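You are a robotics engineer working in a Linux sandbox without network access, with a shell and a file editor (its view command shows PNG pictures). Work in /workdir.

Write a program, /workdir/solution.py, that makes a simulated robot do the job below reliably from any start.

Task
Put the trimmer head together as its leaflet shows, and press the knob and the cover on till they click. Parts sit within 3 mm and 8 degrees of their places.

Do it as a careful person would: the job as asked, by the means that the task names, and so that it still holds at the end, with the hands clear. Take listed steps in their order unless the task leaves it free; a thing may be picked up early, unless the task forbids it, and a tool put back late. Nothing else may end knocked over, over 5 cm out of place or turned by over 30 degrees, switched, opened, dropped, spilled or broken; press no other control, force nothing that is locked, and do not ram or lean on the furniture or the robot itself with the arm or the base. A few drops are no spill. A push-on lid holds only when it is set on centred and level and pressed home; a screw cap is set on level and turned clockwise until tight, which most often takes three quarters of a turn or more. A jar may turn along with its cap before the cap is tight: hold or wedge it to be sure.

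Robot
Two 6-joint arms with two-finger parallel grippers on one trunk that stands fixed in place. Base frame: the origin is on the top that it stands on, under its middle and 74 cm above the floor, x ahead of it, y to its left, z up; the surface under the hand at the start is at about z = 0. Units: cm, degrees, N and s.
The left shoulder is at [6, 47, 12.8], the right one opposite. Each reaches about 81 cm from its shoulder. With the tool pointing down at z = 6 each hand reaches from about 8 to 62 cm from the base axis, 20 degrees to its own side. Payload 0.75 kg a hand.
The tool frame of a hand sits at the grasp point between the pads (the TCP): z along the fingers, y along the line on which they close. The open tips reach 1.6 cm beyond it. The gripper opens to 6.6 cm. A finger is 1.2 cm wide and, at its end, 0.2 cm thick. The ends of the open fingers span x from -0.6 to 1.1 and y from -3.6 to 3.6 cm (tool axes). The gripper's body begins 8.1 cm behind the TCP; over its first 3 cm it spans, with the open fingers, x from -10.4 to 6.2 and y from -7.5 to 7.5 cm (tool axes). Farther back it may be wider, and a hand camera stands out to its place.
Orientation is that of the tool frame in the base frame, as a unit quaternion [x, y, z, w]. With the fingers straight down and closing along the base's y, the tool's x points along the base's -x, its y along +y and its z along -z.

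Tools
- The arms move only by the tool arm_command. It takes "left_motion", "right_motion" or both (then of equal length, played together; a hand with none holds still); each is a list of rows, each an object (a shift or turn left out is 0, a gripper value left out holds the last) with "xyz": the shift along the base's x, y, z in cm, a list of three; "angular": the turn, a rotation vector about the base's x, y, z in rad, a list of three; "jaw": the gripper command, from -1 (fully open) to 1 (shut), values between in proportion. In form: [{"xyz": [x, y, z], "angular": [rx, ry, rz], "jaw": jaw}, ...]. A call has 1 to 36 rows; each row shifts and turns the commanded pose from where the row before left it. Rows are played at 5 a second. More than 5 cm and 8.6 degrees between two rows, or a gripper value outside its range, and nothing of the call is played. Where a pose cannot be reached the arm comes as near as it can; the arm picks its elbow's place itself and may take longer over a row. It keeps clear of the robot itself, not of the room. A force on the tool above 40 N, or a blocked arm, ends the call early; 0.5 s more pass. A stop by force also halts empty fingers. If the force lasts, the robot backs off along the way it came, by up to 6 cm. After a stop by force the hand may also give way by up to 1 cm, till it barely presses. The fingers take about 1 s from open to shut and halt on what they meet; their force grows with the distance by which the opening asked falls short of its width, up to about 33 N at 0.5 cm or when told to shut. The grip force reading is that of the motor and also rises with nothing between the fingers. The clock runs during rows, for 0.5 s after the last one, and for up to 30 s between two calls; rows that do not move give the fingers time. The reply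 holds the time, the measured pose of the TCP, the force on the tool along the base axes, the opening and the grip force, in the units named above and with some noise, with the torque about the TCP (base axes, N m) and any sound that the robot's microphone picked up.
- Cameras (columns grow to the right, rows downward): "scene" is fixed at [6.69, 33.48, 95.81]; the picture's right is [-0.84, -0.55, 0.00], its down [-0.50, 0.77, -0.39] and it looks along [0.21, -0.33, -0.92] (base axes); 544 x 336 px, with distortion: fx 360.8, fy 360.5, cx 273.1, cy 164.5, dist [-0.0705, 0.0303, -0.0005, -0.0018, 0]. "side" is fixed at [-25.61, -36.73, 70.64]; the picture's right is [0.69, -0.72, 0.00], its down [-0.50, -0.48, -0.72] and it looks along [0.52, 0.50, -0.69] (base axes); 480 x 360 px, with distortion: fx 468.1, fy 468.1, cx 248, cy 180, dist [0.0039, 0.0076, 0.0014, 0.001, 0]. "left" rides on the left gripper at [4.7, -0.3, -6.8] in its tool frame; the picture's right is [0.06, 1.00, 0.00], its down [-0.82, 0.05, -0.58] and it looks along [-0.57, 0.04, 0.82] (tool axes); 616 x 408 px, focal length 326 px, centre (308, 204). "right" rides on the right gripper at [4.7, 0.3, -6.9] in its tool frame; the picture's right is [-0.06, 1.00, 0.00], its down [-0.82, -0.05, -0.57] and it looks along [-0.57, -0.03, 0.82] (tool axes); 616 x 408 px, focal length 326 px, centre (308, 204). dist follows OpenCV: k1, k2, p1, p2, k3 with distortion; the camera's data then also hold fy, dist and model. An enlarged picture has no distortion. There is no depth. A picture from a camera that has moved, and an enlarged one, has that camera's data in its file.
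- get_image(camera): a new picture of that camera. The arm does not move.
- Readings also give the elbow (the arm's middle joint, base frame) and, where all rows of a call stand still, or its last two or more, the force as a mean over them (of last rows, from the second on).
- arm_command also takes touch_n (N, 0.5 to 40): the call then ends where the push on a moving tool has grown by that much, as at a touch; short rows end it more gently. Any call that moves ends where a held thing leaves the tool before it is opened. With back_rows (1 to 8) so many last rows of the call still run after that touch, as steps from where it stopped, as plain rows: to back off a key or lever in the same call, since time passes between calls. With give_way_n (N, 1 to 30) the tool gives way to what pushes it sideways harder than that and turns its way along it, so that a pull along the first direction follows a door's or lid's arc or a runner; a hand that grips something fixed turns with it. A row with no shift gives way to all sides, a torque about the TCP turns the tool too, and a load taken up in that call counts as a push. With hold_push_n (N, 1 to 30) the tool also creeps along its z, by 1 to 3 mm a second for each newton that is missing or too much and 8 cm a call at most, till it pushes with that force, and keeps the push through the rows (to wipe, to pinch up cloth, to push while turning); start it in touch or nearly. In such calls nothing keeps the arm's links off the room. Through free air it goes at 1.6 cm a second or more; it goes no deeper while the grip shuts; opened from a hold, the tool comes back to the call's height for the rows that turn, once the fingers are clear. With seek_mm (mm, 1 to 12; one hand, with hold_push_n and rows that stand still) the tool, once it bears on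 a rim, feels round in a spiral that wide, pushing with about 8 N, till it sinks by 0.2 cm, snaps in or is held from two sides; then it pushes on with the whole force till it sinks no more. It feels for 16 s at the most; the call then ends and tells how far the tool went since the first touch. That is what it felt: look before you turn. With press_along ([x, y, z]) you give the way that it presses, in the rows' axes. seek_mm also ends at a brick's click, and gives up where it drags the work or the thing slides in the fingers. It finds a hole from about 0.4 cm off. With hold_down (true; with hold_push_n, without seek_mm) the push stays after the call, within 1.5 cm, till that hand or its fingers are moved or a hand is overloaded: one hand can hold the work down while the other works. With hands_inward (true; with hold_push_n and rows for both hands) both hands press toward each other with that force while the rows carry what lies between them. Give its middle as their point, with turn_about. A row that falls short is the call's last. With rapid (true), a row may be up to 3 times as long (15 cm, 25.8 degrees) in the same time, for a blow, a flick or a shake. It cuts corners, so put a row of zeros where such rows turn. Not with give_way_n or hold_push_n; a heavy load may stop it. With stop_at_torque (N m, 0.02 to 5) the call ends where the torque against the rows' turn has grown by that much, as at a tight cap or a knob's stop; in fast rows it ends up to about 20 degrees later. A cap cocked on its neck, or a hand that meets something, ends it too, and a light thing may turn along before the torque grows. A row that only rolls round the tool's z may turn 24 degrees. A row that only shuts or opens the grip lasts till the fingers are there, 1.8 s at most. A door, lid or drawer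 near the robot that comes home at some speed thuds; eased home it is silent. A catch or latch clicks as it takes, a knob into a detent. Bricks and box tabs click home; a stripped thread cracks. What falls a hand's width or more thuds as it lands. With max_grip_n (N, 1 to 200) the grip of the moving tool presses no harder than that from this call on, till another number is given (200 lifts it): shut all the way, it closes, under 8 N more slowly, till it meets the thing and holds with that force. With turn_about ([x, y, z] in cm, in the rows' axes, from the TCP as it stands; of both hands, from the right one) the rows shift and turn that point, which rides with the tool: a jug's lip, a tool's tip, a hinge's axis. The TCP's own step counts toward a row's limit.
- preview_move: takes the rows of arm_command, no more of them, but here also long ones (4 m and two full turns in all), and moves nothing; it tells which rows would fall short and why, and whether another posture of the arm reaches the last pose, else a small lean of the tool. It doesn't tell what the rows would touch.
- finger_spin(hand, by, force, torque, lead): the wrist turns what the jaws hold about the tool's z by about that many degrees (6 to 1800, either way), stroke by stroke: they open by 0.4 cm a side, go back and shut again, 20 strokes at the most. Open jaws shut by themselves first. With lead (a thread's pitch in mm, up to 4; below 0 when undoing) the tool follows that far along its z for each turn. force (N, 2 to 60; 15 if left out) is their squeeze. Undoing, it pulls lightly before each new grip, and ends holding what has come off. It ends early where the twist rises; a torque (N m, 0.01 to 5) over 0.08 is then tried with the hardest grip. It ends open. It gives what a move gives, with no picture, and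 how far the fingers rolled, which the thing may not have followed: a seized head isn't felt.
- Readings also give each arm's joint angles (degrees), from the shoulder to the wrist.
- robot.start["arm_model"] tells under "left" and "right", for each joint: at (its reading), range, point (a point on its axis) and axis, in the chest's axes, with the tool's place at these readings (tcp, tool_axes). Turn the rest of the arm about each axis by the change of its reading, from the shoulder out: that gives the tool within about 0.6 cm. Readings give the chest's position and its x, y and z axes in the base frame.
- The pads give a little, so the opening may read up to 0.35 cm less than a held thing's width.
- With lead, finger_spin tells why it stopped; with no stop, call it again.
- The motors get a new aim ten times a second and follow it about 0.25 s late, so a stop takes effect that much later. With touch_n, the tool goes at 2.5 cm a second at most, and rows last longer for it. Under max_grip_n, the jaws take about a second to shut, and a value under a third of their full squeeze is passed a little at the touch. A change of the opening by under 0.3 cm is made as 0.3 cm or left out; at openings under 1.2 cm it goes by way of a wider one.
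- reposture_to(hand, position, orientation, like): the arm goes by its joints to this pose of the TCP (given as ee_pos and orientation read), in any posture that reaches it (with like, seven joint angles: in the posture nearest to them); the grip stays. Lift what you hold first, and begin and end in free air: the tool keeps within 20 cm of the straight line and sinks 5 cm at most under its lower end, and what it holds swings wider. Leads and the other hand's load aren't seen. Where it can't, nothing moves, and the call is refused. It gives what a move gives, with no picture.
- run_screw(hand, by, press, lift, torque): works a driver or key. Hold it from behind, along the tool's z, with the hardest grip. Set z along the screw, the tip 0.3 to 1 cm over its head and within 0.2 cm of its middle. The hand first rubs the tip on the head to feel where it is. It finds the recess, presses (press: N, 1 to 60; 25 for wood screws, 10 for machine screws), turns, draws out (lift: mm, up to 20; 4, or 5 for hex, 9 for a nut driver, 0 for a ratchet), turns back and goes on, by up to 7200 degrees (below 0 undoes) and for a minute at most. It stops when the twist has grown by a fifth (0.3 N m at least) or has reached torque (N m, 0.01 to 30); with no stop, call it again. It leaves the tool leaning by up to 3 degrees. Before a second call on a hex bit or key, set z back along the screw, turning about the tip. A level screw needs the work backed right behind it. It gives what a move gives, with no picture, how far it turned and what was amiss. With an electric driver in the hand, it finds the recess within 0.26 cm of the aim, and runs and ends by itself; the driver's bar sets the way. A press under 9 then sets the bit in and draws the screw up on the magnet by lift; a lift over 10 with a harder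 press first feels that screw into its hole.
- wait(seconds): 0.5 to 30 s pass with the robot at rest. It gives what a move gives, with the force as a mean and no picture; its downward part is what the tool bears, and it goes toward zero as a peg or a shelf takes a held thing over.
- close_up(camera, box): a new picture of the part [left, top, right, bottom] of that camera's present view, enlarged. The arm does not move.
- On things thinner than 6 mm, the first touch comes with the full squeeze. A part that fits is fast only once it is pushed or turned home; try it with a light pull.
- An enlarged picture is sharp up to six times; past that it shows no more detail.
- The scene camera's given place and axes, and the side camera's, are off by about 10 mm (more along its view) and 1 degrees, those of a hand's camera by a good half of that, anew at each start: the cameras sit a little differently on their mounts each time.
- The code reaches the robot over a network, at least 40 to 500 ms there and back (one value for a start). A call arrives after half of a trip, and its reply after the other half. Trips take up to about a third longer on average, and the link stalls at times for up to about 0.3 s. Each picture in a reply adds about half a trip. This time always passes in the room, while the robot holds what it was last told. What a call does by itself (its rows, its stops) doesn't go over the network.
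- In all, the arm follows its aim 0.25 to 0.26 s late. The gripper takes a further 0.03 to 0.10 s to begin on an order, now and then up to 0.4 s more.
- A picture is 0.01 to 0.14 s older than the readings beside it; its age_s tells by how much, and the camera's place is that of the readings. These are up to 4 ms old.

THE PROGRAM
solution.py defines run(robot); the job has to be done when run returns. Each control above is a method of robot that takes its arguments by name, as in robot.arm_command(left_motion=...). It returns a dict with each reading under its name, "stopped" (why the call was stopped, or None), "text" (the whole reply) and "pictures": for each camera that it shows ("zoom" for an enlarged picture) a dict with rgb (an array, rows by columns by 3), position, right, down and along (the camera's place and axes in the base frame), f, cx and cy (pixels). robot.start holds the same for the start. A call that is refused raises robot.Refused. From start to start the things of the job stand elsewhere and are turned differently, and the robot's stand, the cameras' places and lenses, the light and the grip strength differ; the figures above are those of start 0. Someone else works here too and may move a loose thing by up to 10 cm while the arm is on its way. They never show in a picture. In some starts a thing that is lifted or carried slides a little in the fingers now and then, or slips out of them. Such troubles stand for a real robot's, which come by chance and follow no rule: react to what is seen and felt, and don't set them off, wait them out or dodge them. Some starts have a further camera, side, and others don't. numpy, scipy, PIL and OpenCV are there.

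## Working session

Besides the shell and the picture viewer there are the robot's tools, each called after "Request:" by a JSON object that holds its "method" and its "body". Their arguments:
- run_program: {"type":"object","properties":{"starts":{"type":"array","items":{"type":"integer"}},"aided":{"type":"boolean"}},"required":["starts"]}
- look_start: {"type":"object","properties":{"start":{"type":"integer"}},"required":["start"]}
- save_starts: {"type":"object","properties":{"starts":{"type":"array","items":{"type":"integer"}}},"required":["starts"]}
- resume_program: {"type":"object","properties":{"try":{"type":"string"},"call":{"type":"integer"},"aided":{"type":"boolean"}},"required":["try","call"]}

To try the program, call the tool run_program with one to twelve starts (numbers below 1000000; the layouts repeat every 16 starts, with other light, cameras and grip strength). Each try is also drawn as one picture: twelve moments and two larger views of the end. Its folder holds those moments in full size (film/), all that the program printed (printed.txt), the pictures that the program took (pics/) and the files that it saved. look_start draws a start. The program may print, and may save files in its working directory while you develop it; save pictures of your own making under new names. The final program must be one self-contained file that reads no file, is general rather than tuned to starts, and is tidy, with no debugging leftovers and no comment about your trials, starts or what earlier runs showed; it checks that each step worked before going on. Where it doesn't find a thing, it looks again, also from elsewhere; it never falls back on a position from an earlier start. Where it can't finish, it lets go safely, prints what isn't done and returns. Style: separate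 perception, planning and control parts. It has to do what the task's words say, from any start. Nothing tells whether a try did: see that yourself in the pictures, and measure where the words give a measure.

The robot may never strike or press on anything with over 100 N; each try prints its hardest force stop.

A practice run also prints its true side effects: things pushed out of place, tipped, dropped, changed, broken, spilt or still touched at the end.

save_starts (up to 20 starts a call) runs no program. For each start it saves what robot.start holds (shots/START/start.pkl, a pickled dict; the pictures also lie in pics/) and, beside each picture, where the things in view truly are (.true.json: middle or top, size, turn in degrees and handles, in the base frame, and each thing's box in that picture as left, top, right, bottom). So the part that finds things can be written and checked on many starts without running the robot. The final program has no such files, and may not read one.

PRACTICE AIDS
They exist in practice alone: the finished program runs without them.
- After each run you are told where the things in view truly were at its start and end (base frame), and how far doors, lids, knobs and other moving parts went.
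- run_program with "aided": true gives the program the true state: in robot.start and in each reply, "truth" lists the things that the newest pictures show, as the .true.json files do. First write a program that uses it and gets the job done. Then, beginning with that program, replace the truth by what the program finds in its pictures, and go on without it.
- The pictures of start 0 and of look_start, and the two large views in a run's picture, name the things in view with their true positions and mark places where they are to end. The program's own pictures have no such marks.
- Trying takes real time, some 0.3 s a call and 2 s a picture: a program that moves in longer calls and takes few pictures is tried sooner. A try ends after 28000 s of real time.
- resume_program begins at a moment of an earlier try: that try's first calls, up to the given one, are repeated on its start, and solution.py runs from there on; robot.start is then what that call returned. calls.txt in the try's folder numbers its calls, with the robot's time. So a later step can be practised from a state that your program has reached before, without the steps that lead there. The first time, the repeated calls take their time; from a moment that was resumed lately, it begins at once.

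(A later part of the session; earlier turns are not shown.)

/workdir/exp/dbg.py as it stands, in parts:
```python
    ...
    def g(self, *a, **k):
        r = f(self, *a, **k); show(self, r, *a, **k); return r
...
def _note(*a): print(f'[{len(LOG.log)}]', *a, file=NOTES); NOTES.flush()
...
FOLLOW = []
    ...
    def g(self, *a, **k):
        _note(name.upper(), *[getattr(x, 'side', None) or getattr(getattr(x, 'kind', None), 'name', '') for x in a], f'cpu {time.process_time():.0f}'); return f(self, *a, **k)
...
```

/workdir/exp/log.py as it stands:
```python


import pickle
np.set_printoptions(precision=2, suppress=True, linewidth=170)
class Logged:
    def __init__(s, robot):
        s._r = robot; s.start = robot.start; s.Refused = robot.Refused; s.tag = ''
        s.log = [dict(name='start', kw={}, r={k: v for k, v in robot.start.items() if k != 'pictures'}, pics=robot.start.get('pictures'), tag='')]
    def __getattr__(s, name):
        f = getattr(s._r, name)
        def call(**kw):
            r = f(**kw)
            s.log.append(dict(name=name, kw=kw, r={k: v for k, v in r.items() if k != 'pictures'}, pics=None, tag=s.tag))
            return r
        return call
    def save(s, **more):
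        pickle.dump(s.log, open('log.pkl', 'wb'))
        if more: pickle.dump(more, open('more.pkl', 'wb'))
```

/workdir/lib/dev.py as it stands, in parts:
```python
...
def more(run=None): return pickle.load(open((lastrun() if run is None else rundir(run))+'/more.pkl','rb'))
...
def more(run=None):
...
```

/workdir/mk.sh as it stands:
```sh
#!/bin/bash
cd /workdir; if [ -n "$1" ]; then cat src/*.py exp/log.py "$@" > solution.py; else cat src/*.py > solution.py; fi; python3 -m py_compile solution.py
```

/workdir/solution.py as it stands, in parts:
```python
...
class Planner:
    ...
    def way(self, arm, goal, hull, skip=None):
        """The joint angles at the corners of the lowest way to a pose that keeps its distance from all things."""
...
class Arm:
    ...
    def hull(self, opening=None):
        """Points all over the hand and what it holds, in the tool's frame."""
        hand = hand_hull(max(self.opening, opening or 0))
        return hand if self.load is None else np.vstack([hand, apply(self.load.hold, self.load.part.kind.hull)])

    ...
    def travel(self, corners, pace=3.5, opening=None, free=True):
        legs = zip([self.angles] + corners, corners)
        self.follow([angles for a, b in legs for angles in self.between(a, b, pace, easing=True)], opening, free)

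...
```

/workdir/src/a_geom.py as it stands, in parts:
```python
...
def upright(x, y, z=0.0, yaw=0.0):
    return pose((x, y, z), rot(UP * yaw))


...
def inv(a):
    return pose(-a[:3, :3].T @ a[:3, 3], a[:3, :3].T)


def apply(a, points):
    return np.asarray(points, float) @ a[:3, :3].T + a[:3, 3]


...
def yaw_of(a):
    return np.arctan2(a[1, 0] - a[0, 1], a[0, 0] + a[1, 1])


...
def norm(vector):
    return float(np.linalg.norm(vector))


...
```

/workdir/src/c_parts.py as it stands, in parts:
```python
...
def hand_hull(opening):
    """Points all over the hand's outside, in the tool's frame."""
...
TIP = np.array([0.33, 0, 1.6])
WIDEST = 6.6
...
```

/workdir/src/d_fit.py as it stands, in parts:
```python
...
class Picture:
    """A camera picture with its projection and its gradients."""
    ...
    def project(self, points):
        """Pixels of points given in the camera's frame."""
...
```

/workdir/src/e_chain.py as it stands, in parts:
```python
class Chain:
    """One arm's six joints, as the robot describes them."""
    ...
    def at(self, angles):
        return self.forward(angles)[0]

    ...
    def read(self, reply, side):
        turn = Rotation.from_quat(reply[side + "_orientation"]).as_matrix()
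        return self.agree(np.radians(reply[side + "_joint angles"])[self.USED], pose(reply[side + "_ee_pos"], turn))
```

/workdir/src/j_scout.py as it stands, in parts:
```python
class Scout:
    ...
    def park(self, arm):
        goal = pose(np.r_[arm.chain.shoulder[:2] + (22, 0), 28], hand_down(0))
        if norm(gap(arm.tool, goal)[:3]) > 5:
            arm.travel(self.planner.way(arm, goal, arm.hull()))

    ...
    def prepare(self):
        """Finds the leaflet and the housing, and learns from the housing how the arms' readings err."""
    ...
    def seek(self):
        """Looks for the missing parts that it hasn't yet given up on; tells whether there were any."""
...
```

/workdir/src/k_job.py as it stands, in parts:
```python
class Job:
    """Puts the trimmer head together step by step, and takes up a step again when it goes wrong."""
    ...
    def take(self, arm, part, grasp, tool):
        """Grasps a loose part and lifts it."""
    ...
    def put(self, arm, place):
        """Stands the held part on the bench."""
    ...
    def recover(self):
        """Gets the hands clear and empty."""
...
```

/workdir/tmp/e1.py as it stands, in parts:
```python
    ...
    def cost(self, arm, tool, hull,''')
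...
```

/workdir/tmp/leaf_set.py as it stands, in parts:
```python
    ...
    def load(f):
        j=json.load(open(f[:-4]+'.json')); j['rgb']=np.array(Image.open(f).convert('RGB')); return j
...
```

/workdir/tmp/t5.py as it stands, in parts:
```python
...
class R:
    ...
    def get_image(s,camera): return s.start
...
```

```bash
cd /workdir && cat > tmp/board.py <<'EOF'
exec(open('/workdir/lib/static.py').read())
ims=[]
for n in range(16):
    st=pickle.load(open(f'shots/{n}/start.pkl','rb'))
    row=[]
    for cam in('scene','side'):
        pic=Picture(st['pictures'][cam])
        X,Y=np.meshgrid(np.arange(50,5,-0.25),np.arange(5,-40,-0.25),indexing='ij')
        P=np.dstack([X,Y,0*X+0.3]); px=pic.project(apply(inv(pic.told),P)).astype(np.float32)
        row.append(cv2.remap(pic.rgb,px[...,0],px[...,1],cv2.INTER_LINEAR))
    im=Image.fromarray(np.hstack(row)); d=ImageDraw.Draw(im); d.text((2,2),str(n),fill=(255,0,0))
    for x in range(10,50,10):
        for y in range(0,-40,-10):
            for o in(0,180): u,v=(5-y)*4+o,(50-x)*4; d.ellipse([u-1,v-1,u+1,v+1],fill=(255,0,0))
    ims.append(im)
W=Image.new('RGB',(360*4,180*4))
for i,im in enumerate(ims): W.paste(im,(360*(i%4),180*(i//4)))
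W.save('tmp/m.png')
EOF
python3 tmp/board.py
```

```text
(no output)
```

View /workdir/tmp/m.png

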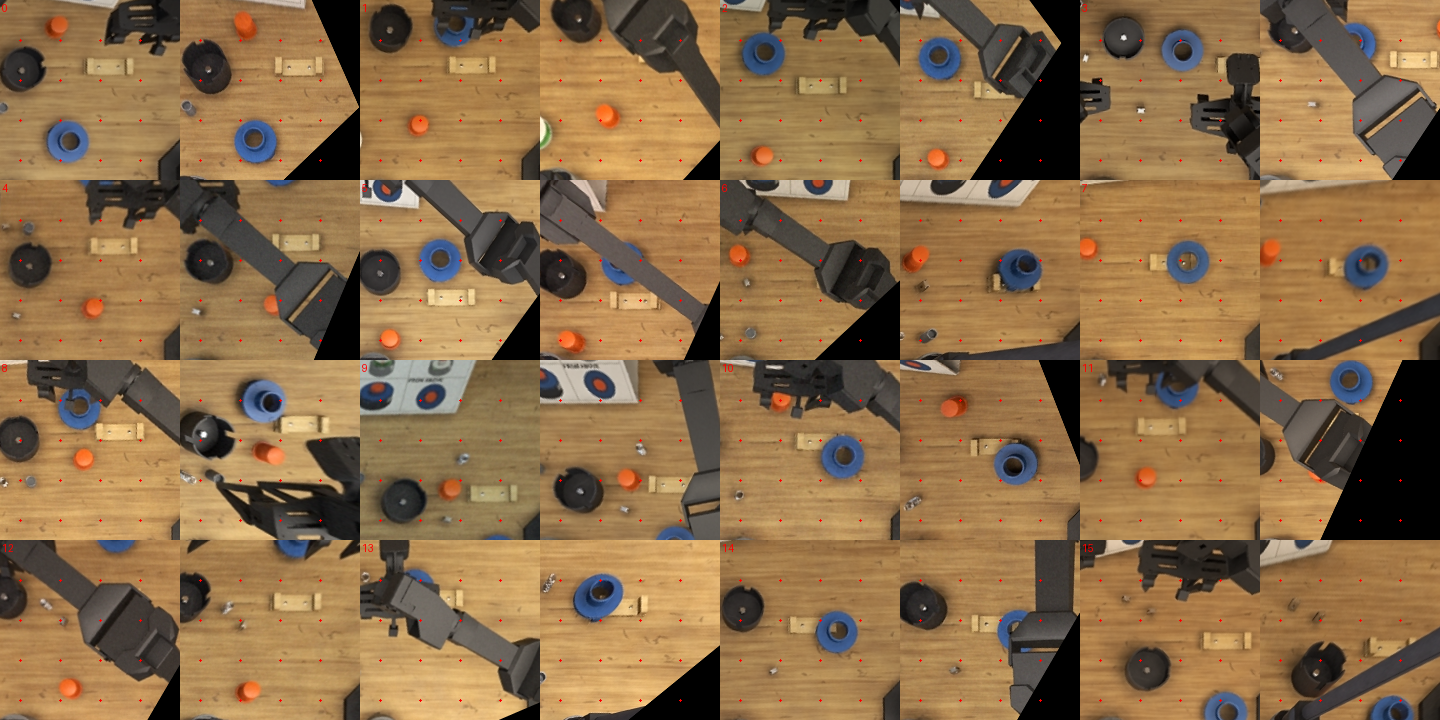

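```bash
cd /workdir && cat > exp/onboard.py <<'EOF'


BOARDS = {(33,-2):(33.5,-22.5),(43,-3):(33.7,-23),(28,14):(28.7,-20.5),(29,-3):(33.7,-23.5),(25,-1):(20.7,-17.7),(32,1):(32.2,-25),(17,-6):(16.7,-28.3),(26,7):(33.5,-15.3),(34,4):(34.5,-24.3),(17,-9):(25,-31.7)}
LIMIT = 1500
def shuffle(job, rng):
    b, p = job.bench, job.planner
    homes = [a.tool for a in job.arms]
    job.scout.prepare()
    board = np.array(BOARDS[min(BOARDS, key=lambda k: norm(b.housing.last[:2] - k))])
    while job.scout.seek(): pass
    done = 0
    for part in [b.parts[1 + i] for i in rng.permutation(6)]:
        if part.rest is None or done: continue
        picks = [o for o in p.picks(part) if o[2].fits and o[0] < 14]
        for k in range(60 if picks else 0):
            xy = board + rng.uniform(-1, 1, 2) * (1.0 + part.kind.radius * 0.6, max(3.6 - part.kind.radius, 0.1)); yaw = rng.uniform(-np.pi, np.pi)
            place = upright(*xy, 0.45, yaw)
            ok = [o for o in picks if p.cost(o[1], place @ inv(o[2].hold), hand_hull(o[2].opening), part, 2.5) < 20]
            if ok:
                _, arm, grasp, tool = ok[0]
                try: job.take(arm, part, grasp, tool); job.put(arm, place @ upright(0, 0, 0, yaw_of(inv(grasp.hold) @ arm.load.hold)))
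                except Setback as s: print('shuffle:', s); job.recover()
                print(f'moved {part.kind.name} to {xy.round(1)} off board {(xy - board).round(1)}', end='; '); done = 1
                break
    for a, h in zip(job.arms, homes): job.scout.park(a)
    for a, h in zip(job.arms, homes): a.travel(p.way(a, h, a.hull()), opening=WIDEST)
    print([(t['name'], t['centre'], t.get('tilt')) for t in LOG.get_image(camera='scene').get('truth') or [] if norm(t['centre'][:2] - board) < 7])
def run(robot):
    global LOG, NOTES
    LOG = Logged(robot); NOTES = open('notes.txt', 'w'); job = Job(LOG)
    try:
        shuffle(job, np.random.default_rng(int(robot.start['pictures']['scene']['rgb'].sum()) + SHUFFLE))
        reply = LOG.wait(seconds=1)
        pictures = {c: LOG.get_image(camera=c)['pictures'][c] for c in robot.start['pictures']}
        LOG.start = dict(robot.start, **dict(reply, pictures=pictures))
        old, job = job, Job(LOG); _note('SHUFFLED'); print('shuffled at call', len(LOG.log))
        for a, o in zip(job.arms, old.arms): a.aim = o.aim
        job.run()
    except Exception: print(traceback.format_exc()[-1500:])
    finally:
        print('calls', len(LOG.log), 'cpu', round(time.process_time()))
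        LOG.save(follow=FOLLOW)
SHUFFLE = 1
EOF
./mk.sh exp/dbg.py exp/onboard.py && rm -rf runs/00* runs/01* runs/02[0-6]* ; df -h . | tail -1
```

```text
/dev/vda        252G   27G   55G  33% /
```

Request:
{"method": "run_program", "body": {"starts": [0,2,4,5,8,11,12,16,18,20,24,28], "aided": true}}

```text
start 0: the program ran to its end; ended at 2110 s after 992 calls; force stops 1, the hardest at 44 N; side effects: none; picture: runs/039_start0/film.png
truly, at the start (base frame, cm): trimmer head housing middle [32.8, -1.7, 1.9], turned -78.0 degrees; line eyelet middle [39.1, 20.3, 0.9], turned 9.0 degrees; line eyelet middle [16.6, 15.1, 0.9], turned -136.0 degrees; drive hub middle [23.3, 3.3, 1.1], turned 161.0 degrees; bump spring middle [29.5, 9.1, 1.3], turned 8.0 degrees; wound spool middle [21.3, 29.7, 2.2], turned -94.0 degrees; bump knob middle [43.9, -10.6, 1.4], turned -23.0 degrees; spool cover middle [15.0, -13.4, 1.3], turned -38.0 degrees; trimmer head leaflet middle [61.4, -5.8, 13.3], turned -98.0 degrees
truly, at the end (base frame, cm): trimmer head housing middle [32.8, -1.7, 1.9], turned -79.0 degrees; line eyelet middle [33.7, -6.4, 2.9], turned 101.0 degrees; line eyelet middle [31.9, 3.1, 2.9], turned -79.0 degrees; drive hub middle [32.8, -1.7, 1.5], turned 161.0 degrees; bump spring middle [32.7, -1.6, 3.1], turned 5.0 degrees; wound spool middle [32.7, -1.7, 3.1], turned -113.0 degrees; bump knob middle [32.7, -1.7, 5.0], turned -48.0 degrees; spool cover middle [32.8, -1.7, 4.3], turned -79.0 degrees
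moved eyelet to [ 33.  -20.4] off board [-0.5  2.1]; [('line eyelet', [33.1, -20.7, 1.3], 0)]
shuffled at call 110
Taking a step up again: the eyelet is not in the fingers as it should be
Taking a step up again: something holds the right hand up
Taking a step up again: the eyelet is not in the fingers as it should be
Taking a step up again: the eyelet is not in the fingers as it should be
Taking a step up again: the eyelet is not in the fingers as it should be
Taking a step up again: the eyelet is not in the fingers as it should be
Taking a step up again: the right arm stopped: stopped in row 3 (right hand): the force on the tool passed its limit at 44 N (the readings are from after the stop); the commanded pose is now the measured one
Taking a step up again: the eyelet is not in the fingers as it should be
Taking a step up again: something holds the right hand up
Taking a step up again: something holds the right hand up
Taking a step up again: the eyelet is not in the fingers as it should be
Taking a step up again: the eyelet is not in the fingers as it should be
Taking a step up again: something holds the right hand up
Taking a step up again: the eyelet is not in the fingers as it should be
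Taking a step up again: the eyelet is not in the fingers as it should be
Taking a step up again: the eyelet is not in the fingers as it should be
Taking a step up again: the eyelet is not in the fingers as it should be
Taking a step up again: something holds the right hand up
Taking a step up again: the eyelet is not in the fingers as it should be
Taking a step up again: the eyelet is not in the fingers as it should be
The trimmer head is together.
calls 993 cpu 222

start 2: the program ran to its end; ended at 959 s after 560 calls; force stops 0; side effects: none; picture: runs/039_start2/film.png
truly, at the start (base frame, cm): trimmer head housing middle [27.5, 14.1, 1.9], turned 107.0 degrees; line eyelet middle [37.1, 15.0, 0.9], turned 150.0 degrees; line eyelet middle [17.0, 12.4, 0.9], turned 18.0 degrees; drive hub middle [9.1, 10.2, 1.1], turned 144.0 degrees; bump spring middle [39.4, 19.0, 1.3], turned 98.0 degrees; wound spool middle [24.4, 32.1, 2.2], turned -166.0 degrees; bump knob middle [11.5, -4.1, 1.4], turned 6.0 degrees; spool cover middle [36.9, -4.5, 1.3], turned 116.0 degrees; trimmer head leaflet middle [59.5, 15.7, 13.3], turned -96.0 degrees
truly, at the end (base frame, cm): trimmer head housing middle [27.2, 14.4, 1.9], turned 107.0 degrees; line eyelet middle [25.8, 19.0, 2.9], turned 107.0 degrees; line eyelet middle [28.7, 9.8, 2.9], turned 107.0 degrees; wound spool middle [27.2, 14.5, 3.1], turned -111.0 degrees; bump knob middle [27.2, 14.5, 5.0], turned 32.0 degrees; spool cover middle [27.2, 14.4, 4.3], turned 107.0 degrees
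moved spool to [ 27.6 -20.5] off board [-1.1  0. ]; [('wound spool', [27.5, -20.9, 3.1], 7)]
shuffled at call 108
Taking a step up again: the knob is not where it was
The trimmer head is together.
calls 561 cpu 154

start 4: the program ran to its end; ended at 1014 s after 494 calls; force stops 0; side effects: none; picture: runs/039_start4/film.png
truly, at the start (base frame, cm): trimmer head housing middle [28.9, -2.7, 1.9], turned 167.0 degrees; line eyelet middle [38.9, 3.0, 0.9], turned 13.0 degrees; line eyelet middle [16.6, 0.7, 0.9], turned 161.0 degrees; drive hub middle [38.4, -2.6, 1.1], turned 50.0 degrees; bump spring middle [31.7, 19.2, 1.3], turned 47.0 degrees; wound spool middle [21.9, 33.1, 2.2], turned -98.0 degrees; bump knob middle [18.4, -18.6, 1.4], turned -133.0 degrees; spool cover middle [53.3, -20.0, 1.3], turned 67.0 degrees; trimmer head leaflet middle [65.7, 12.3, 13.3], turned -79.0 degrees
truly, at the end (base frame, cm): trimmer head housing middle [28.7, -3.0, 1.9], turned 167.0 degrees; line eyelet middle [24.0, -2.0, 2.9], turned -13.0 degrees; line eyelet middle [33.5, -4.2, 2.9], turned 167.0 degrees; drive hub middle [28.7, -3.1, 1.5], turned 168.0 degrees; bump spring middle [28.7, -3.1, 3.1], turned 25.0 degrees; wound spool middle [28.7, -3.1, 3.1], turned -125.0 degrees; bump knob middle [28.7, -3.1, 5.0], turned -146.0 degrees; spool cover middle [28.7, -3.0, 4.3], turned 167.0 degrees
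moved hub to [ 33.7 -22.1] off board [-0.   1.4]; [('drive hub', [33.6, -22.2, 1.5], 0)]
shuffled at call 110
The trimmer head is together.
calls 495 cpu 136

start 5: the program ran to its end; ended at 1281 s after 614 calls; force stops 0; side effects: none; picture: runs/039_start5/film.png
truly, at the start (base frame, cm): trimmer head housing middle [24.9, -1.3, 1.9], turned -89.0 degrees; line eyelet middle [7.3, 33.9, 0.9], turned -162.0 degrees; line eyelet middle [20.6, 29.6, 0.9], turned 68.0 degrees; drive hub middle [14.8, 12.7, 1.1], turned -58.0 degrees; bump spring middle [22.6, 10.1, 1.3], turned -134.0 degrees; wound spool middle [31.2, 19.5, 2.2], turned -58.0 degrees; bump knob middle [8.6, -3.6, 1.4], turned -91.0 degrees; spool cover middle [28.1, -16.3, 1.3], turned 67.0 degrees; trimmer head leaflet middle [52.6, 9.1, 13.3], turned -95.0 degrees
truly, at the end (base frame, cm): trimmer head housing middle [25.0, -0.5, 1.9], turned -89.0 degrees; line eyelet middle [25.2, -5.3, 2.9], turned -89.0 degrees; line eyelet middle [24.9, 4.4, 2.9], turned 91.0 degrees; wound spool middle [25.0, -0.4, 3.1], turned -86.0 degrees; bump knob middle [25.0, -0.4, 5.0], turned -15.0 degrees; spool cover middle [25.0, -0.5, 4.3], turned 91.0 degrees
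shuffle: the eyelet is not where it was
moved eyelet to [ 21.3 -16.5] off board [0.6 1.2]; []
shuffled at call 124
Taking a step up again: the eyelet is not in the fingers as it should be
The trimmer head is together.
calls 615 cpu 185

start 8: the program ran to its end; ended at 1041 s after 546 calls; force stops 0; side effects: none; picture: runs/039_start8/film.png
truly, at the start (base frame, cm): trimmer head housing middle [32.0, 1.1, 1.9], turned 97.0 degrees; line eyelet middle [33.3, 29.2, 0.9], turned -65.0 degrees; line eyelet middle [24.3, 12.2, 0.9], turned -119.0 degrees; drive hub middle [21.5, -1.9, 1.1], turned -45.0 degrees; bump spring middle [21.5, 4.9, 1.3], turned -169.0 degrees; wound spool middle [42.1, 17.5, 2.2], turned 107.0 degrees; bump knob middle [27.1, -15.0, 1.4], turned -81.0 degrees; spool cover middle [39.9, -14.0, 1.3], turned 111.0 degrees; trimmer head leaflet middle [61.6, -4.5, 13.3], turned -85.0 degrees
truly, at the end (base frame, cm): trimmer head housing middle [31.7, 1.4, 1.9], turned 96.0 degrees; line eyelet middle [31.2, 6.2, 2.9], turned -85.0 degrees; line eyelet middle [32.2, -3.4, 2.9], turned -84.0 degrees; drive hub middle [31.7, 1.4, 1.5], turned -24.0 degrees; bump spring middle [31.8, 1.4, 3.1], turned -160.0 degrees; wound spool middle [31.7, 1.5, 3.1], turned 98.0 degrees; bump knob middle [31.7, 1.5, 5.0], turned -89.0 degrees; spool cover middle [31.7, 1.4, 4.3], turned 97.0 degrees
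moved hub to [ 31.9 -23.8] off board [-0.3  1.2]; [('drive hub', [31.5, -23.5, 1.4], 15)]
shuffled at call 118
The trimmer head is together.
calls 547 cpu 177

start 11: the program ran to its end; ended at 898 s after 527 calls; force stops 0; side effects: none; picture: runs/039_start11/film.png
truly, at the start (base frame, cm): trimmer head housing middle [25.8, 6.9, 1.9], turned -32.0 degrees; line eyelet middle [11.1, 29.5, 0.9], turned -71.0 degrees; line eyelet middle [36.3, 27.4, 0.9], turned -91.0 degrees; drive hub middle [22.3, 31.0, 1.1], turned 158.0 degrees; bump spring middle [45.6, 0.4, 1.3], turned -55.0 degrees; wound spool middle [41.9, 43.9, 2.2], turned 6.0 degrees; bump knob middle [21.4, -10.1, 1.4], turned 153.0 degrees; spool cover middle [43.7, -18.0, 1.3], turned 83.0 degrees; trimmer head leaflet middle [67.4, 7.6, 13.3], turned -84.0 degrees
truly, at the end (base frame, cm): trimmer head housing middle [25.4, 7.4, 1.9], turned -34.0 degrees; line eyelet middle [29.3, 4.7, 2.9], turned -33.0 degrees; line eyelet middle [21.4, 10.2, 2.9], turned 146.0 degrees; drive hub middle [25.4, 7.4, 1.5], turned 146.0 degrees; bump spring middle [25.4, 7.5, 3.1], turned -98.0 degrees; wound spool middle [25.4, 7.5, 3.1], turned -44.0 degrees; bump knob middle [25.4, 7.5, 5.0], turned 162.0 degrees; spool cover middle [25.4, 7.4, 4.3], turned 146.0 degrees
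moved spring to [ 33.3 -12.8] off board [-0.2  2.5]; [('bump spring', [33.0, -12.4, 1.7], 0)]
shuffled at call 149
The trimmer head is together.
calls 528 cpu 156

start 12: the program ran to its end; ended at 1113 s after 549 calls; force stops 0; side effects: none; picture: runs/039_start12/film.png
truly, at the start (base frame, cm): trimmer head housing middle [34.1, 4.0, 1.9], turned -91.0 degrees; line eyelet middle [28.0, -10.7, 0.9], turned 64.0 degrees; line eyelet middle [18.0, 14.3, 0.9], turned -79.0 degrees; drive hub middle [14.3, 19.4, 1.1], turned 172.0 degrees; bump spring middle [32.1, -6.5, 1.3], turned -105.0 degrees; wound spool middle [24.2, 29.4, 2.2], turned 172.0 degrees; bump knob middle [11.5, -12.2, 1.4], turned 117.0 degrees; spool cover middle [50.2, -23.8, 1.3], turned -173.0 degrees; trimmer head leaflet middle [61.3, 8.5, 13.3], turned -72.0 degrees
truly, at the end (base frame, cm): trimmer head housing middle [33.7, 4.2, 1.9], turned -92.0 degrees; line eyelet middle [33.5, -0.7, 2.9], turned 88.0 degrees; line eyelet middle [34.0, 9.0, 2.9], turned -92.0 degrees; drive hub middle [33.8, 4.2, 1.5], turned 88.0 degrees; bump spring middle [33.7, 4.2, 3.1], turned -91.0 degrees; wound spool middle [33.7, 4.2, 3.1], turned 149.0 degrees; bump knob middle [33.7, 4.2, 5.0], turned -85.0 degrees; spool cover middle [33.7, 4.2, 4.3], turned -92.0 degrees
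moved knob to [ 32.4 -25.3] off board [-2.1 -1. ]; [('bump knob', [32.4, -24.8, 1.8], 0)]
shuffled at call 133
Taking a step up again: the hub is not where it was
The trimmer head is together.
calls 550 cpu 165

start 16: the program ran to its end; ended at 1026 s after 539 calls; force stops 0; side effects: none; picture: runs/039_start16/film.png
truly, at the start (base frame, cm): trimmer head housing middle [32.8, -1.7, 1.9], turned -78.0 degrees; line eyelet middle [39.1, 20.3, 0.9], turned 9.0 degrees; line eyelet middle [16.6, 15.1, 0.9], turned -136.0 degrees; drive hub middle [23.3, 3.3, 1.1], turned 161.0 degrees; bump spring middle [29.5, 9.1, 1.3], turned 8.0 degrees; wound spool middle [21.3, 29.7, 2.2], turned -94.0 degrees; bump knob middle [43.9, -10.6, 1.4], turned -23.0 degrees; spool cover middle [15.0, -13.4, 1.3], turned -38.0 degrees; trimmer head leaflet middle [61.4, -5.8, 13.3], turned -98.0 degrees
truly, at the end (base frame, cm): trimmer head housing middle [32.6, -1.7, 1.9], turned -78.0 degrees; line eyelet middle [31.6, 3.1, 2.9], turned 102.0 degrees; line eyelet middle [33.7, -6.4, 2.9], turned 102.0 degrees; drive hub middle [32.6, -1.7, 1.5], turned 162.0 degrees; bump spring middle [32.6, -1.6, 3.1], turned 13.0 degrees; wound spool middle [32.7, -1.7, 3.1], turned -118.0 degrees; bump knob middle [32.7, -1.7, 5.0], turned -11.0 degrees; spool cover middle [32.6, -1.7, 4.3], turned -77.0 degrees
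moved eyelet to [ 35.  -23.7] off board [ 1.5 -1.2]; [('line eyelet', [35.1, -23.8, 1.3], 0)]
shuffled at call 122
The trimmer head is together.
calls 540 cpu 152

start 18: the program ran to its end; ended at 1218 s after 556 calls; force stops 0; side effects: none; picture: runs/039_start18/film.png
truly, at the start (base frame, cm): trimmer head housing middle [27.5, 14.1, 1.9], turned 107.0 degrees; line eyelet middle [37.1, 15.0, 0.9], turned 150.0 degrees; line eyelet middle [17.0, 12.4, 0.9], turned 18.0 degrees; drive hub middle [9.1, 10.2, 1.1], turned 144.0 degrees; bump spring middle [39.3, 19.0, 1.3], turned 98.0 degrees; wound spool middle [24.4, 32.1, 2.2], turned -166.0 degrees; bump knob middle [11.5, -4.1, 1.4], turned 6.0 degrees; spool cover middle [36.9, -4.5, 1.3], turned 116.0 degrees; trimmer head leaflet middle [59.4, 15.7, 13.3], turned -96.0 degrees
truly, at the end (base frame, cm): trimmer head housing middle [27.4, 14.0, 1.9], turned 107.0 degrees; line eyelet middle [26.0, 18.6, 2.9], turned -73.0 degrees; line eyelet middle [28.9, 9.3, 2.9], turned 106.0 degrees; wound spool middle [27.5, 13.9, 3.1], turned -180.0 degrees; bump knob middle [27.5, 13.9, 5.0], turned 7.0 degrees; spool cover middle [27.4, 14.0, 4.3], turned 106.0 degrees
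moved eyelet to [ 28.3 -21. ] off board [-0.4 -0.5]; [('line eyelet', [28.0, -21.2, 1.3], 0)]
shuffled at call 104
Taking a step up again: the eyelet is not where it was
The trimmer head is together.
calls 557 cpu 145

start 20: the program ran to its end; ended at 998 s after 491 calls; force stops 0; side effects: none; picture: runs/039_start20/film.png
truly, at the start (base frame, cm): trimmer head housing middle [28.9, -2.7, 1.9], turned 167.0 degrees; line eyelet middle [38.9, 3.0, 0.9], turned 13.0 degrees; line eyelet middle [16.6, 0.7, 0.9], turned 161.0 degrees; drive hub middle [38.4, -2.6, 1.1], turned 50.0 degrees; bump spring middle [31.7, 19.2, 1.3], turned 47.0 degrees; wound spool middle [21.9, 33.1, 2.2], turned -98.0 degrees; bump knob middle [18.4, -18.6, 1.4], turned -133.0 degrees; spool cover middle [53.3, -20.0, 1.3], turned 67.0 degrees; trimmer head leaflet middle [65.7, 12.3, 13.3], turned -79.0 degrees
truly, at the end (base frame, cm): trimmer head housing middle [28.3, -1.8, 1.9], turned 165.0 degrees; line eyelet middle [23.6, -0.6, 2.9], turned -15.0 degrees; line eyelet middle [32.9, -3.1, 2.9], turned 165.0 degrees; drive hub middle [28.3, -1.8, 1.5], turned 45.0 degrees; bump spring middle [28.3, -1.9, 3.1], turned 27.0 degrees; wound spool middle [28.3, -1.8, 3.1], turned -115.0 degrees; bump knob middle [28.3, -1.8, 5.0], turned -38.0 degrees; spool cover middle [28.3, -1.8, 4.3], turned 165.0 degrees
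moved knob to [ 35.3 -23.5] off board [ 1.6 -0. ]; [('bump knob', [35.1, -23.6, 1.8], 0)]
shuffled at call 103
Taking a step up again: the spring is not where it was
The trimmer head is together.
calls 492 cpu 136

start 24: the program ran to its end; ended at 998 s after 549 calls; force stops 0; side effects: none; picture: runs/039_start24/film.png
truly, at the start (base frame, cm): trimmer head housing middle [32.0, 1.1, 1.9], turned 97.0 degrees; line eyelet middle [33.3, 29.2, 0.9], turned -65.0 degrees; line eyelet middle [24.3, 12.2, 0.9], turned -119.0 degrees; drive hub middle [21.5, -1.9, 1.1], turned -45.0 degrees; bump spring middle [21.5, 4.9, 1.3], turned -169.0 degrees; wound spool middle [42.1, 17.5, 2.2], turned 107.0 degrees; bump knob middle [27.1, -15.0, 1.4], turned -81.0 degrees; spool cover middle [39.9, -14.0, 1.3], turned 111.0 degrees; trimmer head leaflet middle [61.6, -4.5, 13.3], turned -85.0 degrees
truly, at the end (base frame, cm): trimmer head housing middle [31.8, 1.6, 1.9], turned 98.0 degrees; line eyelet middle [31.1, 6.3, 2.9], turned -82.0 degrees; line eyelet middle [32.4, -3.3, 2.9], turned -82.0 degrees; drive hub middle [31.7, 1.5, 1.5], turned 98.0 degrees; bump spring middle [31.7, 1.5, 3.1], turned -177.0 degrees; wound spool middle [31.7, 1.6, 3.1], turned 99.0 degrees; bump knob middle [31.7, 1.6, 5.0], turned -88.0 degrees; spool cover middle [31.8, 1.6, 4.3], turned 98.0 degrees
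moved hub to [ 32.6 -26.4] off board [ 0.4 -1.4]; [('drive hub', [32.5, -26.1, 1.5], 0)]
shuffled at call 111
The trimmer head is together.
calls 550 cpu 158

start 28: the program ran to its end; ended at 1023 s after 526 calls; force stops 0; side effects: none; picture: runs/039_start28/film.png
truly, at the start (base frame, cm): trimmer head housing middle [34.1, 4.0, 1.9], turned -91.0 degrees; line eyelet middle [28.0, -10.7, 0.9], turned 64.0 degrees; line eyelet middle [18.0, 14.3, 0.9], turned -79.0 degrees; drive hub middle [14.3, 19.4, 1.1], turned 172.0 degrees; bump spring middle [32.1, -6.5, 1.3], turned -105.0 degrees; wound spool middle [24.2, 29.4, 2.2], turned 172.0 degrees; bump knob middle [11.5, -12.2, 1.4], turned 117.0 degrees; spool cover middle [50.2, -23.8, 1.3], turned -173.0 degrees; trimmer head leaflet middle [61.3, 8.5, 13.3], turned -72.0 degrees
truly, at the end (base frame, cm): trimmer head housing middle [34.2, 3.3, 1.9], turned -94.0 degrees; line eyelet middle [33.9, -1.5, 2.9], turned 86.0 degrees; line eyelet middle [34.4, 8.1, 2.9], turned -94.0 degrees; drive hub middle [34.2, 3.2, 1.5], turned -93.0 degrees; bump spring middle [34.2, 3.3, 3.1], turned -56.0 degrees; wound spool middle [34.2, 3.2, 3.1], turned 153.0 degrees; bump knob middle [34.2, 3.2, 5.0], turned 48.0 degrees; spool cover middle [34.2, 3.3, 4.3], turned -93.0 degrees
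moved hub to [ 34.3 -24.5] off board [-0.2 -0.2]; [('drive hub', [34.4, -24.1, 1.5], 0)]
shuffled at call 114
Taking a step up again: the spring is not where it was
The trimmer head is together.
calls 527 cpu 151
```

```bash
cd /workdir && awk '/SHUFFLED/{f=1} f' runs/039_start0/notes.txt | awk '/TAKE/{c++} c>=1 && c<=5' | cut -c1-170 | head -150
```

```text
[209] TAKE right eyelet   cpu 78
[210]     r 8r tip [ 33.32 -20.29   9.87] w6.6 [-3.3, -1.9, 0.4]  
[212]   find#136 r eyelet TRAC 0.79 n161 at [ 33.15 -20.43   0.05] yaw 114.4 d [-0.07 -0.03  0.05] [-0.   0.  -0.1]
[213]     r 7r tip [ 33.16 -20.54   2.81] w3.0 [1.0, -0.2, 2.1]  
[215]   find#137 r eyelet TRAC 0.76 n237 at [ 33.15 -20.48   0.23] yaw 114.6 d [ 0.   -0.04  0.23] [-0.1  0.1  0.2]
[216]     r 6r tip [ 33.06 -20.48   1.21] w2.96 [-4.1, -5.2, 10.6]  
[217]     r 3r tip [ 33.06 -20.46   1.22] w2.96 [-3.5, -4.9, 10.8]  
[218]     r 3r tip [ 33.07 -20.45   1.21] w2.96 [-4.9, -4.6, 16.2]  
[219]     r 3r tip [ 33.07 -20.46   1.22] w2.96 [-4.6, -4.5, 15.5]  
[220]     r 3r tip [ 33.07 -20.45   1.21] w2.96 [-8.6, -9.0, 18.5]  
[221]     r 3r tip [ 33.06 -20.44   1.22] w2.92 [-9.3, -9.9, 21.9]  
[222]     r 3r tip [ 33.06 -20.45   1.22] w2.92 [-9.6, -8.4, 22.7]  
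[223]     r 3r tip [ 33.07 -20.44   1.22] w2.92 [-10.3, -8.7, 27.6]  
[224]     r 3r tip [ 33.07 -20.43   1.22] w2.92 [-11.8, -11.8, 28.4]  
[226]   find#138 r eyelet PROP 0.80 n305 at [ 33.1  -20.5    0.36] yaw 114.5 d [-0.06 -0.03  0.13] [-0.2  0.4 -0.1]
[227]     r 6r tip [ 32.88 -19.93   1.21] w1.88 [-12.8, -9.7, 25.7]  
[227] SETBACK the eyelet is not in the fingers as it should be
[227] RECOVER cpu 79
[228]     l 6r tip [27.45 46.87 26.38] w6.6 [1.6, 0.8, 0.0]  
[229]     r 6r tip [ 33.14 -20.3    1.23] w3.28 [2.0, 1.5, -0.4]  
[230]     r 7r tip [ 33.39 -20.15   3.28] w3.28 [1.5, 2.3, -3.2]  
[231]     r 10r tip [ 30.64 -22.91  22.27] w6.6 [2.6, 3.7, -0.6]  
[232] SCAN right cpu 79
[233]   find#139 r eyelet REST 0.76 n171 at [ 33.13 -20.41   0.  ] yaw 113.5 d [-0.12  0.09  0.  ] [ -0.    0.1 113.5]
[233]   find#140 r hub REST 0.26 n364 at [ 32.95 -21.01  -0.02] yaw 0.0 d [-0.3  -0.51 -0.02] [-0. -0.  0.]
[233]   find#141 r spring REST 0.33 n460 at [ 32.93 -20.41  -0.01] yaw 12.5 d [-0.32  0.09 -0.01] [-0.   0.  12.5]
[233] TAKE right eyelet   cpu 81
[234]     r 8r tip [ 34.27 -19.83   9.25] w6.6 [-5.5, -3.1, -1.0]  
[236]   find#142 r eyelet TRAC 0.77 n140 at [ 33.09 -20.47   0.02] yaw 113.6 d [-0.04 -0.06  0.02] [-0.   0.   0.1]
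[237]     r 7r tip [ 33.21 -20.42   2.44] w2.98 [0.2, -1.7, 1.7]  
[238]     r 3r tip [ 33.1  -20.46   2.49] w2.98 [1.2, 1.8, -4.4]  
[239]     r 3r tip [ 33.16 -20.44   2.72] w2.98 [3.8, 3.9, -2.7]  
[241]   find#143 r eyelet TRAC 0.74 n212 at [ 33.06 -20.47   0.19] yaw 113.5 d [-0.03 -0.    0.19] [-0.1  0.1 -0.1]
[242]     r 6r tip [ 33.13 -20.49   1.31] w2.94 [-2.3, -1.9, 16.6]  
[243]     r 3r tip [ 33.12 -20.49   1.31] w2.94 [-1.3, -2.6, 19.7]  
[244]     r 3r tip [ 33.12 -20.49   1.3 ] w2.92 [-3.8, -4.6, 21.3]  
[244] SETBACK something holds the right hand up
[244] RECOVER cpu 81
[245]     l 6r tip [27.42 46.85 26.4 ] w6.6 [1.0, 0.4, -0.2]  
[246]     r 6r tip [ 33.09 -20.59   1.35] w4.28 [-1.8, -1.8, -0.1]  
[247]     r 10r tip [ 30.73 -22.81   4.06] w4.28 [6.1, 4.4, -2.2]  
[247] TAKE right eyelet   cpu 82
[248]     r 6r tip [ 31.76 -21.07   9.39] w6.6 [3.8, 4.3, -0.4]  
[250]   find#144 r eyelet TRAC 0.79 n173 at [ 33.19 -20.43   0.07] yaw 113.6 d [0.13 0.05 0.07] [-0.1  0.   0.1]
[251]     r 7r tip [ 33.12 -20.39   2.77] w2.98 [-0.4, 0.9, 3.5]  
[253]   find#145 r eyelet TRAC 0.74 n256 at [ 33.16 -20.44   0.23] yaw 113.4 d [-0.03 -0.02  0.23] [-0.1  0.1 -0.2]
[254]     r 6r tip [ 33.17 -20.25   1.33] w2.96 [-2.0, -0.8, 13.5]  
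[255]     r 3r tip [ 33.19 -20.26   1.34] w2.98 [-7.7, -5.6, 11.5]  
[256]     r 3r tip [ 33.18 -20.23   1.33] w2.96 [-4.0, -1.1, 16.5]  
[257]     r 3r tip [ 33.2  -20.23   1.33] w2.94 [-5.6, -3.4, 22.0]  
[258]     r 3r tip [ 33.18 -20.24   1.33] w2.96 [-5.4, -4.0, 25.0]  
[259]     r 3r tip [ 33.2  -20.23   1.33] w2.96 [-10.0, -6.9, 20.9]  
[260]     r 3r tip [ 33.19 -20.25   1.33] w2.96 [-9.5, -8.6, 22.6]  
[261]     r 3r tip [ 33.19 -20.24   1.32] w2.96 [-11.0, -7.6, 27.3]  
[262]     r 3r tip [ 33.19 -20.23   1.32] w2.94 [-11.7, -9.0, 30.3]  
[264]   find#146 r eyelet PROP 0.78 n299 at [ 33.06 -20.5    0.4 ] yaw 113.5 d [-0.1  -0.05  0.17] [-0.  -0.1  0.1]
[265]     r 6r tip [ 32.99 -19.77   1.34] w1.98 [-11.5, -7.5, 28.4]  
[265] SETBACK the eyelet is not in the fingers as it should be
[265] RECOVER cpu 83
[266]     l 6r tip [27.41 46.84 26.42] w6.6 [-0.1, -0.3, 0.9]  
[267]     r 6r tip [ 33.3  -20.37   1.33] w3.3 [-11.6, -9.6, 33.5]  
[268]     r 7r tip [ 33.09 -20.71   3.06] w3.38 [-1.5, 1.4, -4.0]  
[269]     r 10r tip [ 30.65 -23.36  22.02] w6.6 [-5.6, -3.3, -4.5]  
[270] SCAN right cpu 84
[271]   find#147 r eyelet REST 0.32 n18 at [37.96 -0.28  0.  ] yaw 170.6 d [1.46 1.22 0.  ] [ -0.    0.  170.6]
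[271]   find#148 r hub REST 0.16 n138 at [36.94  0.12 -0.  ] yaw -0.0 d [ 0.44  1.62 -0.  ] [ 0.  0. -0.]
[271]   find#149 r spring REST 0.14 n211 at [37.08  0.27  0.  ] yaw -157.6 d [0.58 1.77 0.  ] [   0.     0.  -157.6]
[272]   find#150 r eyelet REST 0.75 n168 at [ 33.02 -20.4    0.01] yaw 111.7 d [0.02 0.1  0.01] [ -0.    0.1 111.7]
[272]   find#151 r hub REST 0.25 n364 at [ 32.89 -21.     0.01] yaw 0.0 d [-0.11 -0.5   0.01] [0. 0. 0.]
[272]   find#152 r spring REST 0.31 n459 at [ 32.82 -20.38  -0.01] yaw 5.3 d [-0.18  0.12 -0.01] [-0.  -0.   5.3]
[272] TAKE right eyelet   cpu 86
[273]     r 7r tip [ 33.02 -20.74   9.34] w6.6 [0.6, 0.7, 2.1]  
[275]   find#153 r eyelet TRAC 0.78 n160 at [ 33.07 -20.45   0.05] yaw 112.0 d [ 0.05 -0.04  0.05] [-0.   0.   0.3]
[276]     r 7r tip [ 33.14 -20.52   2.5 ] w2.98 [0.7, 0.9, 2.6]  
[277]     r 3r tip [ 33.05 -20.51   2.61] w2.98 [2.4, 2.3, -3.6]  
[279]   find#154 r eyelet TRAC 0.76 n236 at [ 33.06 -20.43   0.23] yaw 112.0 d [-0.01  0.02  0.23] [-0.1  0.1 -0. ]
[280]     r 6r tip [ 33.08 -20.45   1.22] w2.94 [0.5, -1.1, 16.2]  
[281]     r 3r tip [ 33.09 -20.44   1.22] w2.96 [-4.2, -4.7, 13.4]  
[282]     r 3r tip [ 33.09 -20.45   1.22] w2.94 [-5.3, -4.5, 14.5]  
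[283]     r 3r tip [ 33.09 -20.43   1.22] w2.92 [-7.1, -8.1, 17.6]  
[284]     r 3r tip [ 33.08 -20.43   1.23] w2.92 [-5.5, -5.3, 19.1]  
[285]     r 3r tip [ 33.08 -20.42   1.22] w2.92 [-6.6, -8.6, 23.9]  
[286]     r 3r tip [ 33.08 -20.41   1.21] w2.9 [-8.6, -9.5, 27.5]  
[287]     r 3r tip [ 33.09 -20.41   1.21] w2.88 [-7.7, -10.0, 29.0]  
[288]     r 3r tip [ 33.08 -20.41   1.21] w2.88 [-8.1, -9.2, 32.0]  
[290]   find#155 r eyelet PROP 0.80 n305 at [ 33.01 -20.45   0.34] yaw 111.9 d [-0.05 -0.02  0.11] [-0.3  0.4 -0.1]
[291]     r 6r tip [ 32.87 -19.92   1.21] w1.8 [-7.7, -5.2, 29.5]  
[291] SETBACK the eyelet is not in the fingers as it should be
[291] RECOVER cpu 87
[292]     l 6r tip [27.43 46.84 26.43] w6.6 [-0.8, -0.5, -0.3]  
[293]     r 6r tip [ 33.09 -20.23   1.25] w3.2 [2.5, 0.9, 0.4]  
[294]     r 7r tip [ 33.   -20.17   2.96] w3.2 [1.4, 1.5, -3.4]  
[295]     r 10r tip [ 30.61 -23.07  21.99] w6.6 [0.0, -0.6, -4.5]  
[296] SCAN right cpu 88
[297]   find#156 r eyelet REST 0.78 n170 at [ 33.05 -20.36   0.01] yaw 110.4 d [ 0.05 -0.11  0.01] [ -0.    0.1 110.4]
[297]   find#157 r hub REST 0.25 n369 at [ 32.85 -20.98   0.  ] yaw -0.0 d [-0.15 -0.73  0.  ] [ 0.  0. -0.]
[297]   find#158 r spring REST 0.30 n451 at [ 32.83 -20.2   -0.  ] yaw 8.2 d [-0.17  0.05 -0.  ] [ 0.  -0.   8.2]
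[297] TAKE right eyelet   cpu 89
[298]     r 8r tip [ 31.85 -20.8    9.24] w6.6 [1.8, 1.1, 2.6]  
[300]   find#159 r eyelet TRAC 0.76 n180 at [ 33.11 -20.39   0.07] yaw 110.6 d [ 0.07 -0.02  0.07] [-0.   0.   0.2]
[301]     r 7r tip [ 33.1  -20.39   2.49] w3.0 [-0.3, 0.5, 1.8]  
[302]     r 3r tip [ 33.07 -20.42   2.6 ] w3.0 [1.5, 2.4, -4.2]  
[304]   find#160 r eyelet TRAC 0.76 n258 at [ 33.07 -20.41   0.24] yaw 110.6 d [-0.04 -0.02  0.24] [-0.1  0.   0. ]
[305]     r 6r tip [ 33.06 -20.39   1.31] w2.96 [-6.7, -7.2, 14.3]  
[306]     r 3r tip [ 33.06 -20.38   1.32] w2.94 [-7.5, -7.7, 17.4]  
[307]     r 3r tip [ 33.06 -20.37   1.32] w2.94 [-8.7, -9.2, 17.5]  
[308]     r 3r tip [ 33.06 -20.37   1.3 ] w2.94 [-12.1, -11.6, 22.3]  
[309]     r 3r tip [ 33.06 -20.35   1.31] w2.92 [-11.5, -13.0, 24.5]  
[310]     r 3r tip [ 33.06 -20.36   1.3 ] w2.92 [-13.2, -13.2, 25.7]  
[311]     r 3r tip [ 33.05 -20.33   1.31] w2.92 [-13.1, -11.6, 27.6]  
[312]     r 3r tip [ 33.06 -20.31   1.32] w2.88 [-14.9, -15.0, 27.9]  
[313]     r 3r tip [ 33.07 -20.31   1.31] w2.9 [-17.2, -15.8, 30.0]  
[315]   find#161 r eyelet PROP 0.79 n315 at [ 32.99 -20.41   0.38] yaw 110.4 d [-0.08 -0.01  0.13] [ 0.1 -0.5 -0.2]
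[316]     r 6r tip [ 32.88 -19.86   1.3 ] w1.84 [-13.2, -8.7, 30.7]  
[316] SETBACK the eyelet is not in the fingers as it should be
[316] RECOVER cpu 91
[317]     l 6r tip [27.43 46.84 26.43] w6.6 [0.5, 0.3, 0.1]  
[318]     r 6r tip [ 33.09 -20.21   1.34] w3.2 [0.8, 0.0, -0.2]  
[319]     r 7r tip [ 33.08 -20.24   3.01] w3.2 [1.3, 2.1, -3.6]  
[320]     r 10r tip [ 30.55 -23.07  22.02] w6.6 [-3.3, -3.0, -1.6]  
[321] SCAN right cpu 91
[322]   find#162 r eyelet REST 0.24 n19 at [38.1  -0.22  0.  ] yaw 164.6 d [ 1.6  -0.22  0.  ] [  0.   -0.  164.6]
[322]   find#163 r hub REST 0.24 n135 at [36.32  0.96 -0.  ] yaw 0.0 d [-0.18  0.96 -0.  ] [0. 0. 0.]
[322]   find#164 r spring REST 0.19 n158 at [36.35  2.33  0.  ] yaw 102.5 d [-0.15  2.33  0.  ] [  0.    0.  102.5]
[323]   find#165 r eyelet REST 0.78 n171 at [ 32.96 -20.39   0.01] yaw 108.4 d [-0.04 -0.14  0.01] [ -0.    0.1 108.4]
[323]   find#166 r hub REST 0.24 n365 at [ 32.87 -21.01   0.01] yaw -0.0 d [-0.13 -0.76  0.01] [ 0. -0. -0.]
[323]   find#167 r spring REST 0.30 n460 at [ 32.8  -20.26  -0.01] yaw 73.9 d [-0.2  -0.01 -0.01] [-0.  -0.  73.9]
```

```bash
cd /workdir && cat > tmp/stall.py <<'EOF'
exec(open('/workdir/lib/static.py').read())
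out=[]
for d in sorted(glob.glob('runs/03[5-9]_start*')):
    try: F=pickle.load(open(d+'/more.pkl','rb'))['follow']; L=pickle.load(open(d+'/log.pkl','rb'))
    except Exception: continue
    ch={s:Chain(L[0]['r'],s) for s in('left','right')}
    seq=[]
    for f in F+[None]:
        if f is not None and f['n']==1 and (not seq or f['call']==seq[-1]['call']+1): seq.append(f); continue
        if len(seq)>=2:
            c=ch[seq[0]['side']]
            M=[apply(c.at(seq[0]['goal']),TIP)-apply(c.at(seq[0]['before']),TIP)]+[apply(c.at(g['goal']),TIP)-apply(c.at(g['got']),TIP) for g in seq]
            m=[norm(x) for x in M]
            for k in range(3,len(m)+1):
                if min(m[:k])>max(0.33,0.85*m[0]): out.append((d[5:],seq[0]['call'],seq[0]['load'],np.round(m,2),np.round([x[2] for x in M],2))); break
        seq=[f] if f is not None and f['n']==1 else []
for o in out: print(*o)
EOF
python3 tmp/stall.py | cut -c1-200
```

```text
036_start2 123 None [1.14 1.13 1.14 1.13 1.17 1.17 1.18 1.19 1.22] [-1.07 -1.07 -1.08 -1.06 -1.08 -1.09 -1.09 -1.11 -1.12]
039_start0 243 None [0.64 0.63 0.63] [-0.64 -0.63 -0.62]
039_start0 255 None [0.41 0.41 0.48 0.48 0.46 0.46 0.44 0.43 0.46] [-0.36 -0.37 -0.43 -0.43 -0.41 -0.41 -0.39 -0.37 -0.41]
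039_start0 306 None [0.39 0.4  0.4  0.38 0.38 0.35 0.36 0.35 0.32] [-0.39 -0.4  -0.4  -0.38 -0.37 -0.34 -0.35 -0.34 -0.31]
039_start0 333 None [0.34 0.33 0.35 0.42 0.43 0.43 0.42 0.39 0.43] [-0.31 -0.31 -0.32 -0.4  -0.4  -0.4  -0.39 -0.37 -0.4 ]
039_start0 400 None [0.58 0.58 0.57] [-0.57 -0.57 -0.56]
039_start0 413 None [0.58 0.58 0.69] [-0.57 -0.56 -0.68]
039_start0 450 None [0.35 0.37 0.43 0.43 0.44 0.37 0.43 0.42 0.42] [-0.33 -0.34 -0.4  -0.41 -0.42 -0.35 -0.4  -0.39 -0.39]
039_start0 474 None [0.65 0.63 0.62] [-0.65 -0.63 -0.62]
039_start0 486 None [0.34 0.34 0.38 0.32 0.32 0.38 0.32 0.34 0.38] [-0.32 -0.32 -0.37 -0.3  -0.3  -0.35 -0.3  -0.31 -0.35]
039_start0 569 None [0.4  0.4  0.37 0.44 0.36 0.39 0.33 0.44 0.43] [-0.39 -0.39 -0.36 -0.43 -0.35 -0.38 -0.31 -0.43 -0.42]
039_start0 597 None [0.74 0.74 0.75] [-0.74 -0.73 -0.75]
039_start0 609 None [0.46 0.45 0.45 0.44 0.45 0.42 0.45 0.44 0.38] [-0.44 -0.43 -0.44 -0.42 -0.43 -0.4  -0.43 -0.42 -0.36]
039_start0 635 None [0.39 0.39 0.42 0.42 0.4  0.41 0.42 0.39 0.37] [-0.39 -0.39 -0.42 -0.42 -0.4  -0.41 -0.42 -0.39 -0.37]
```

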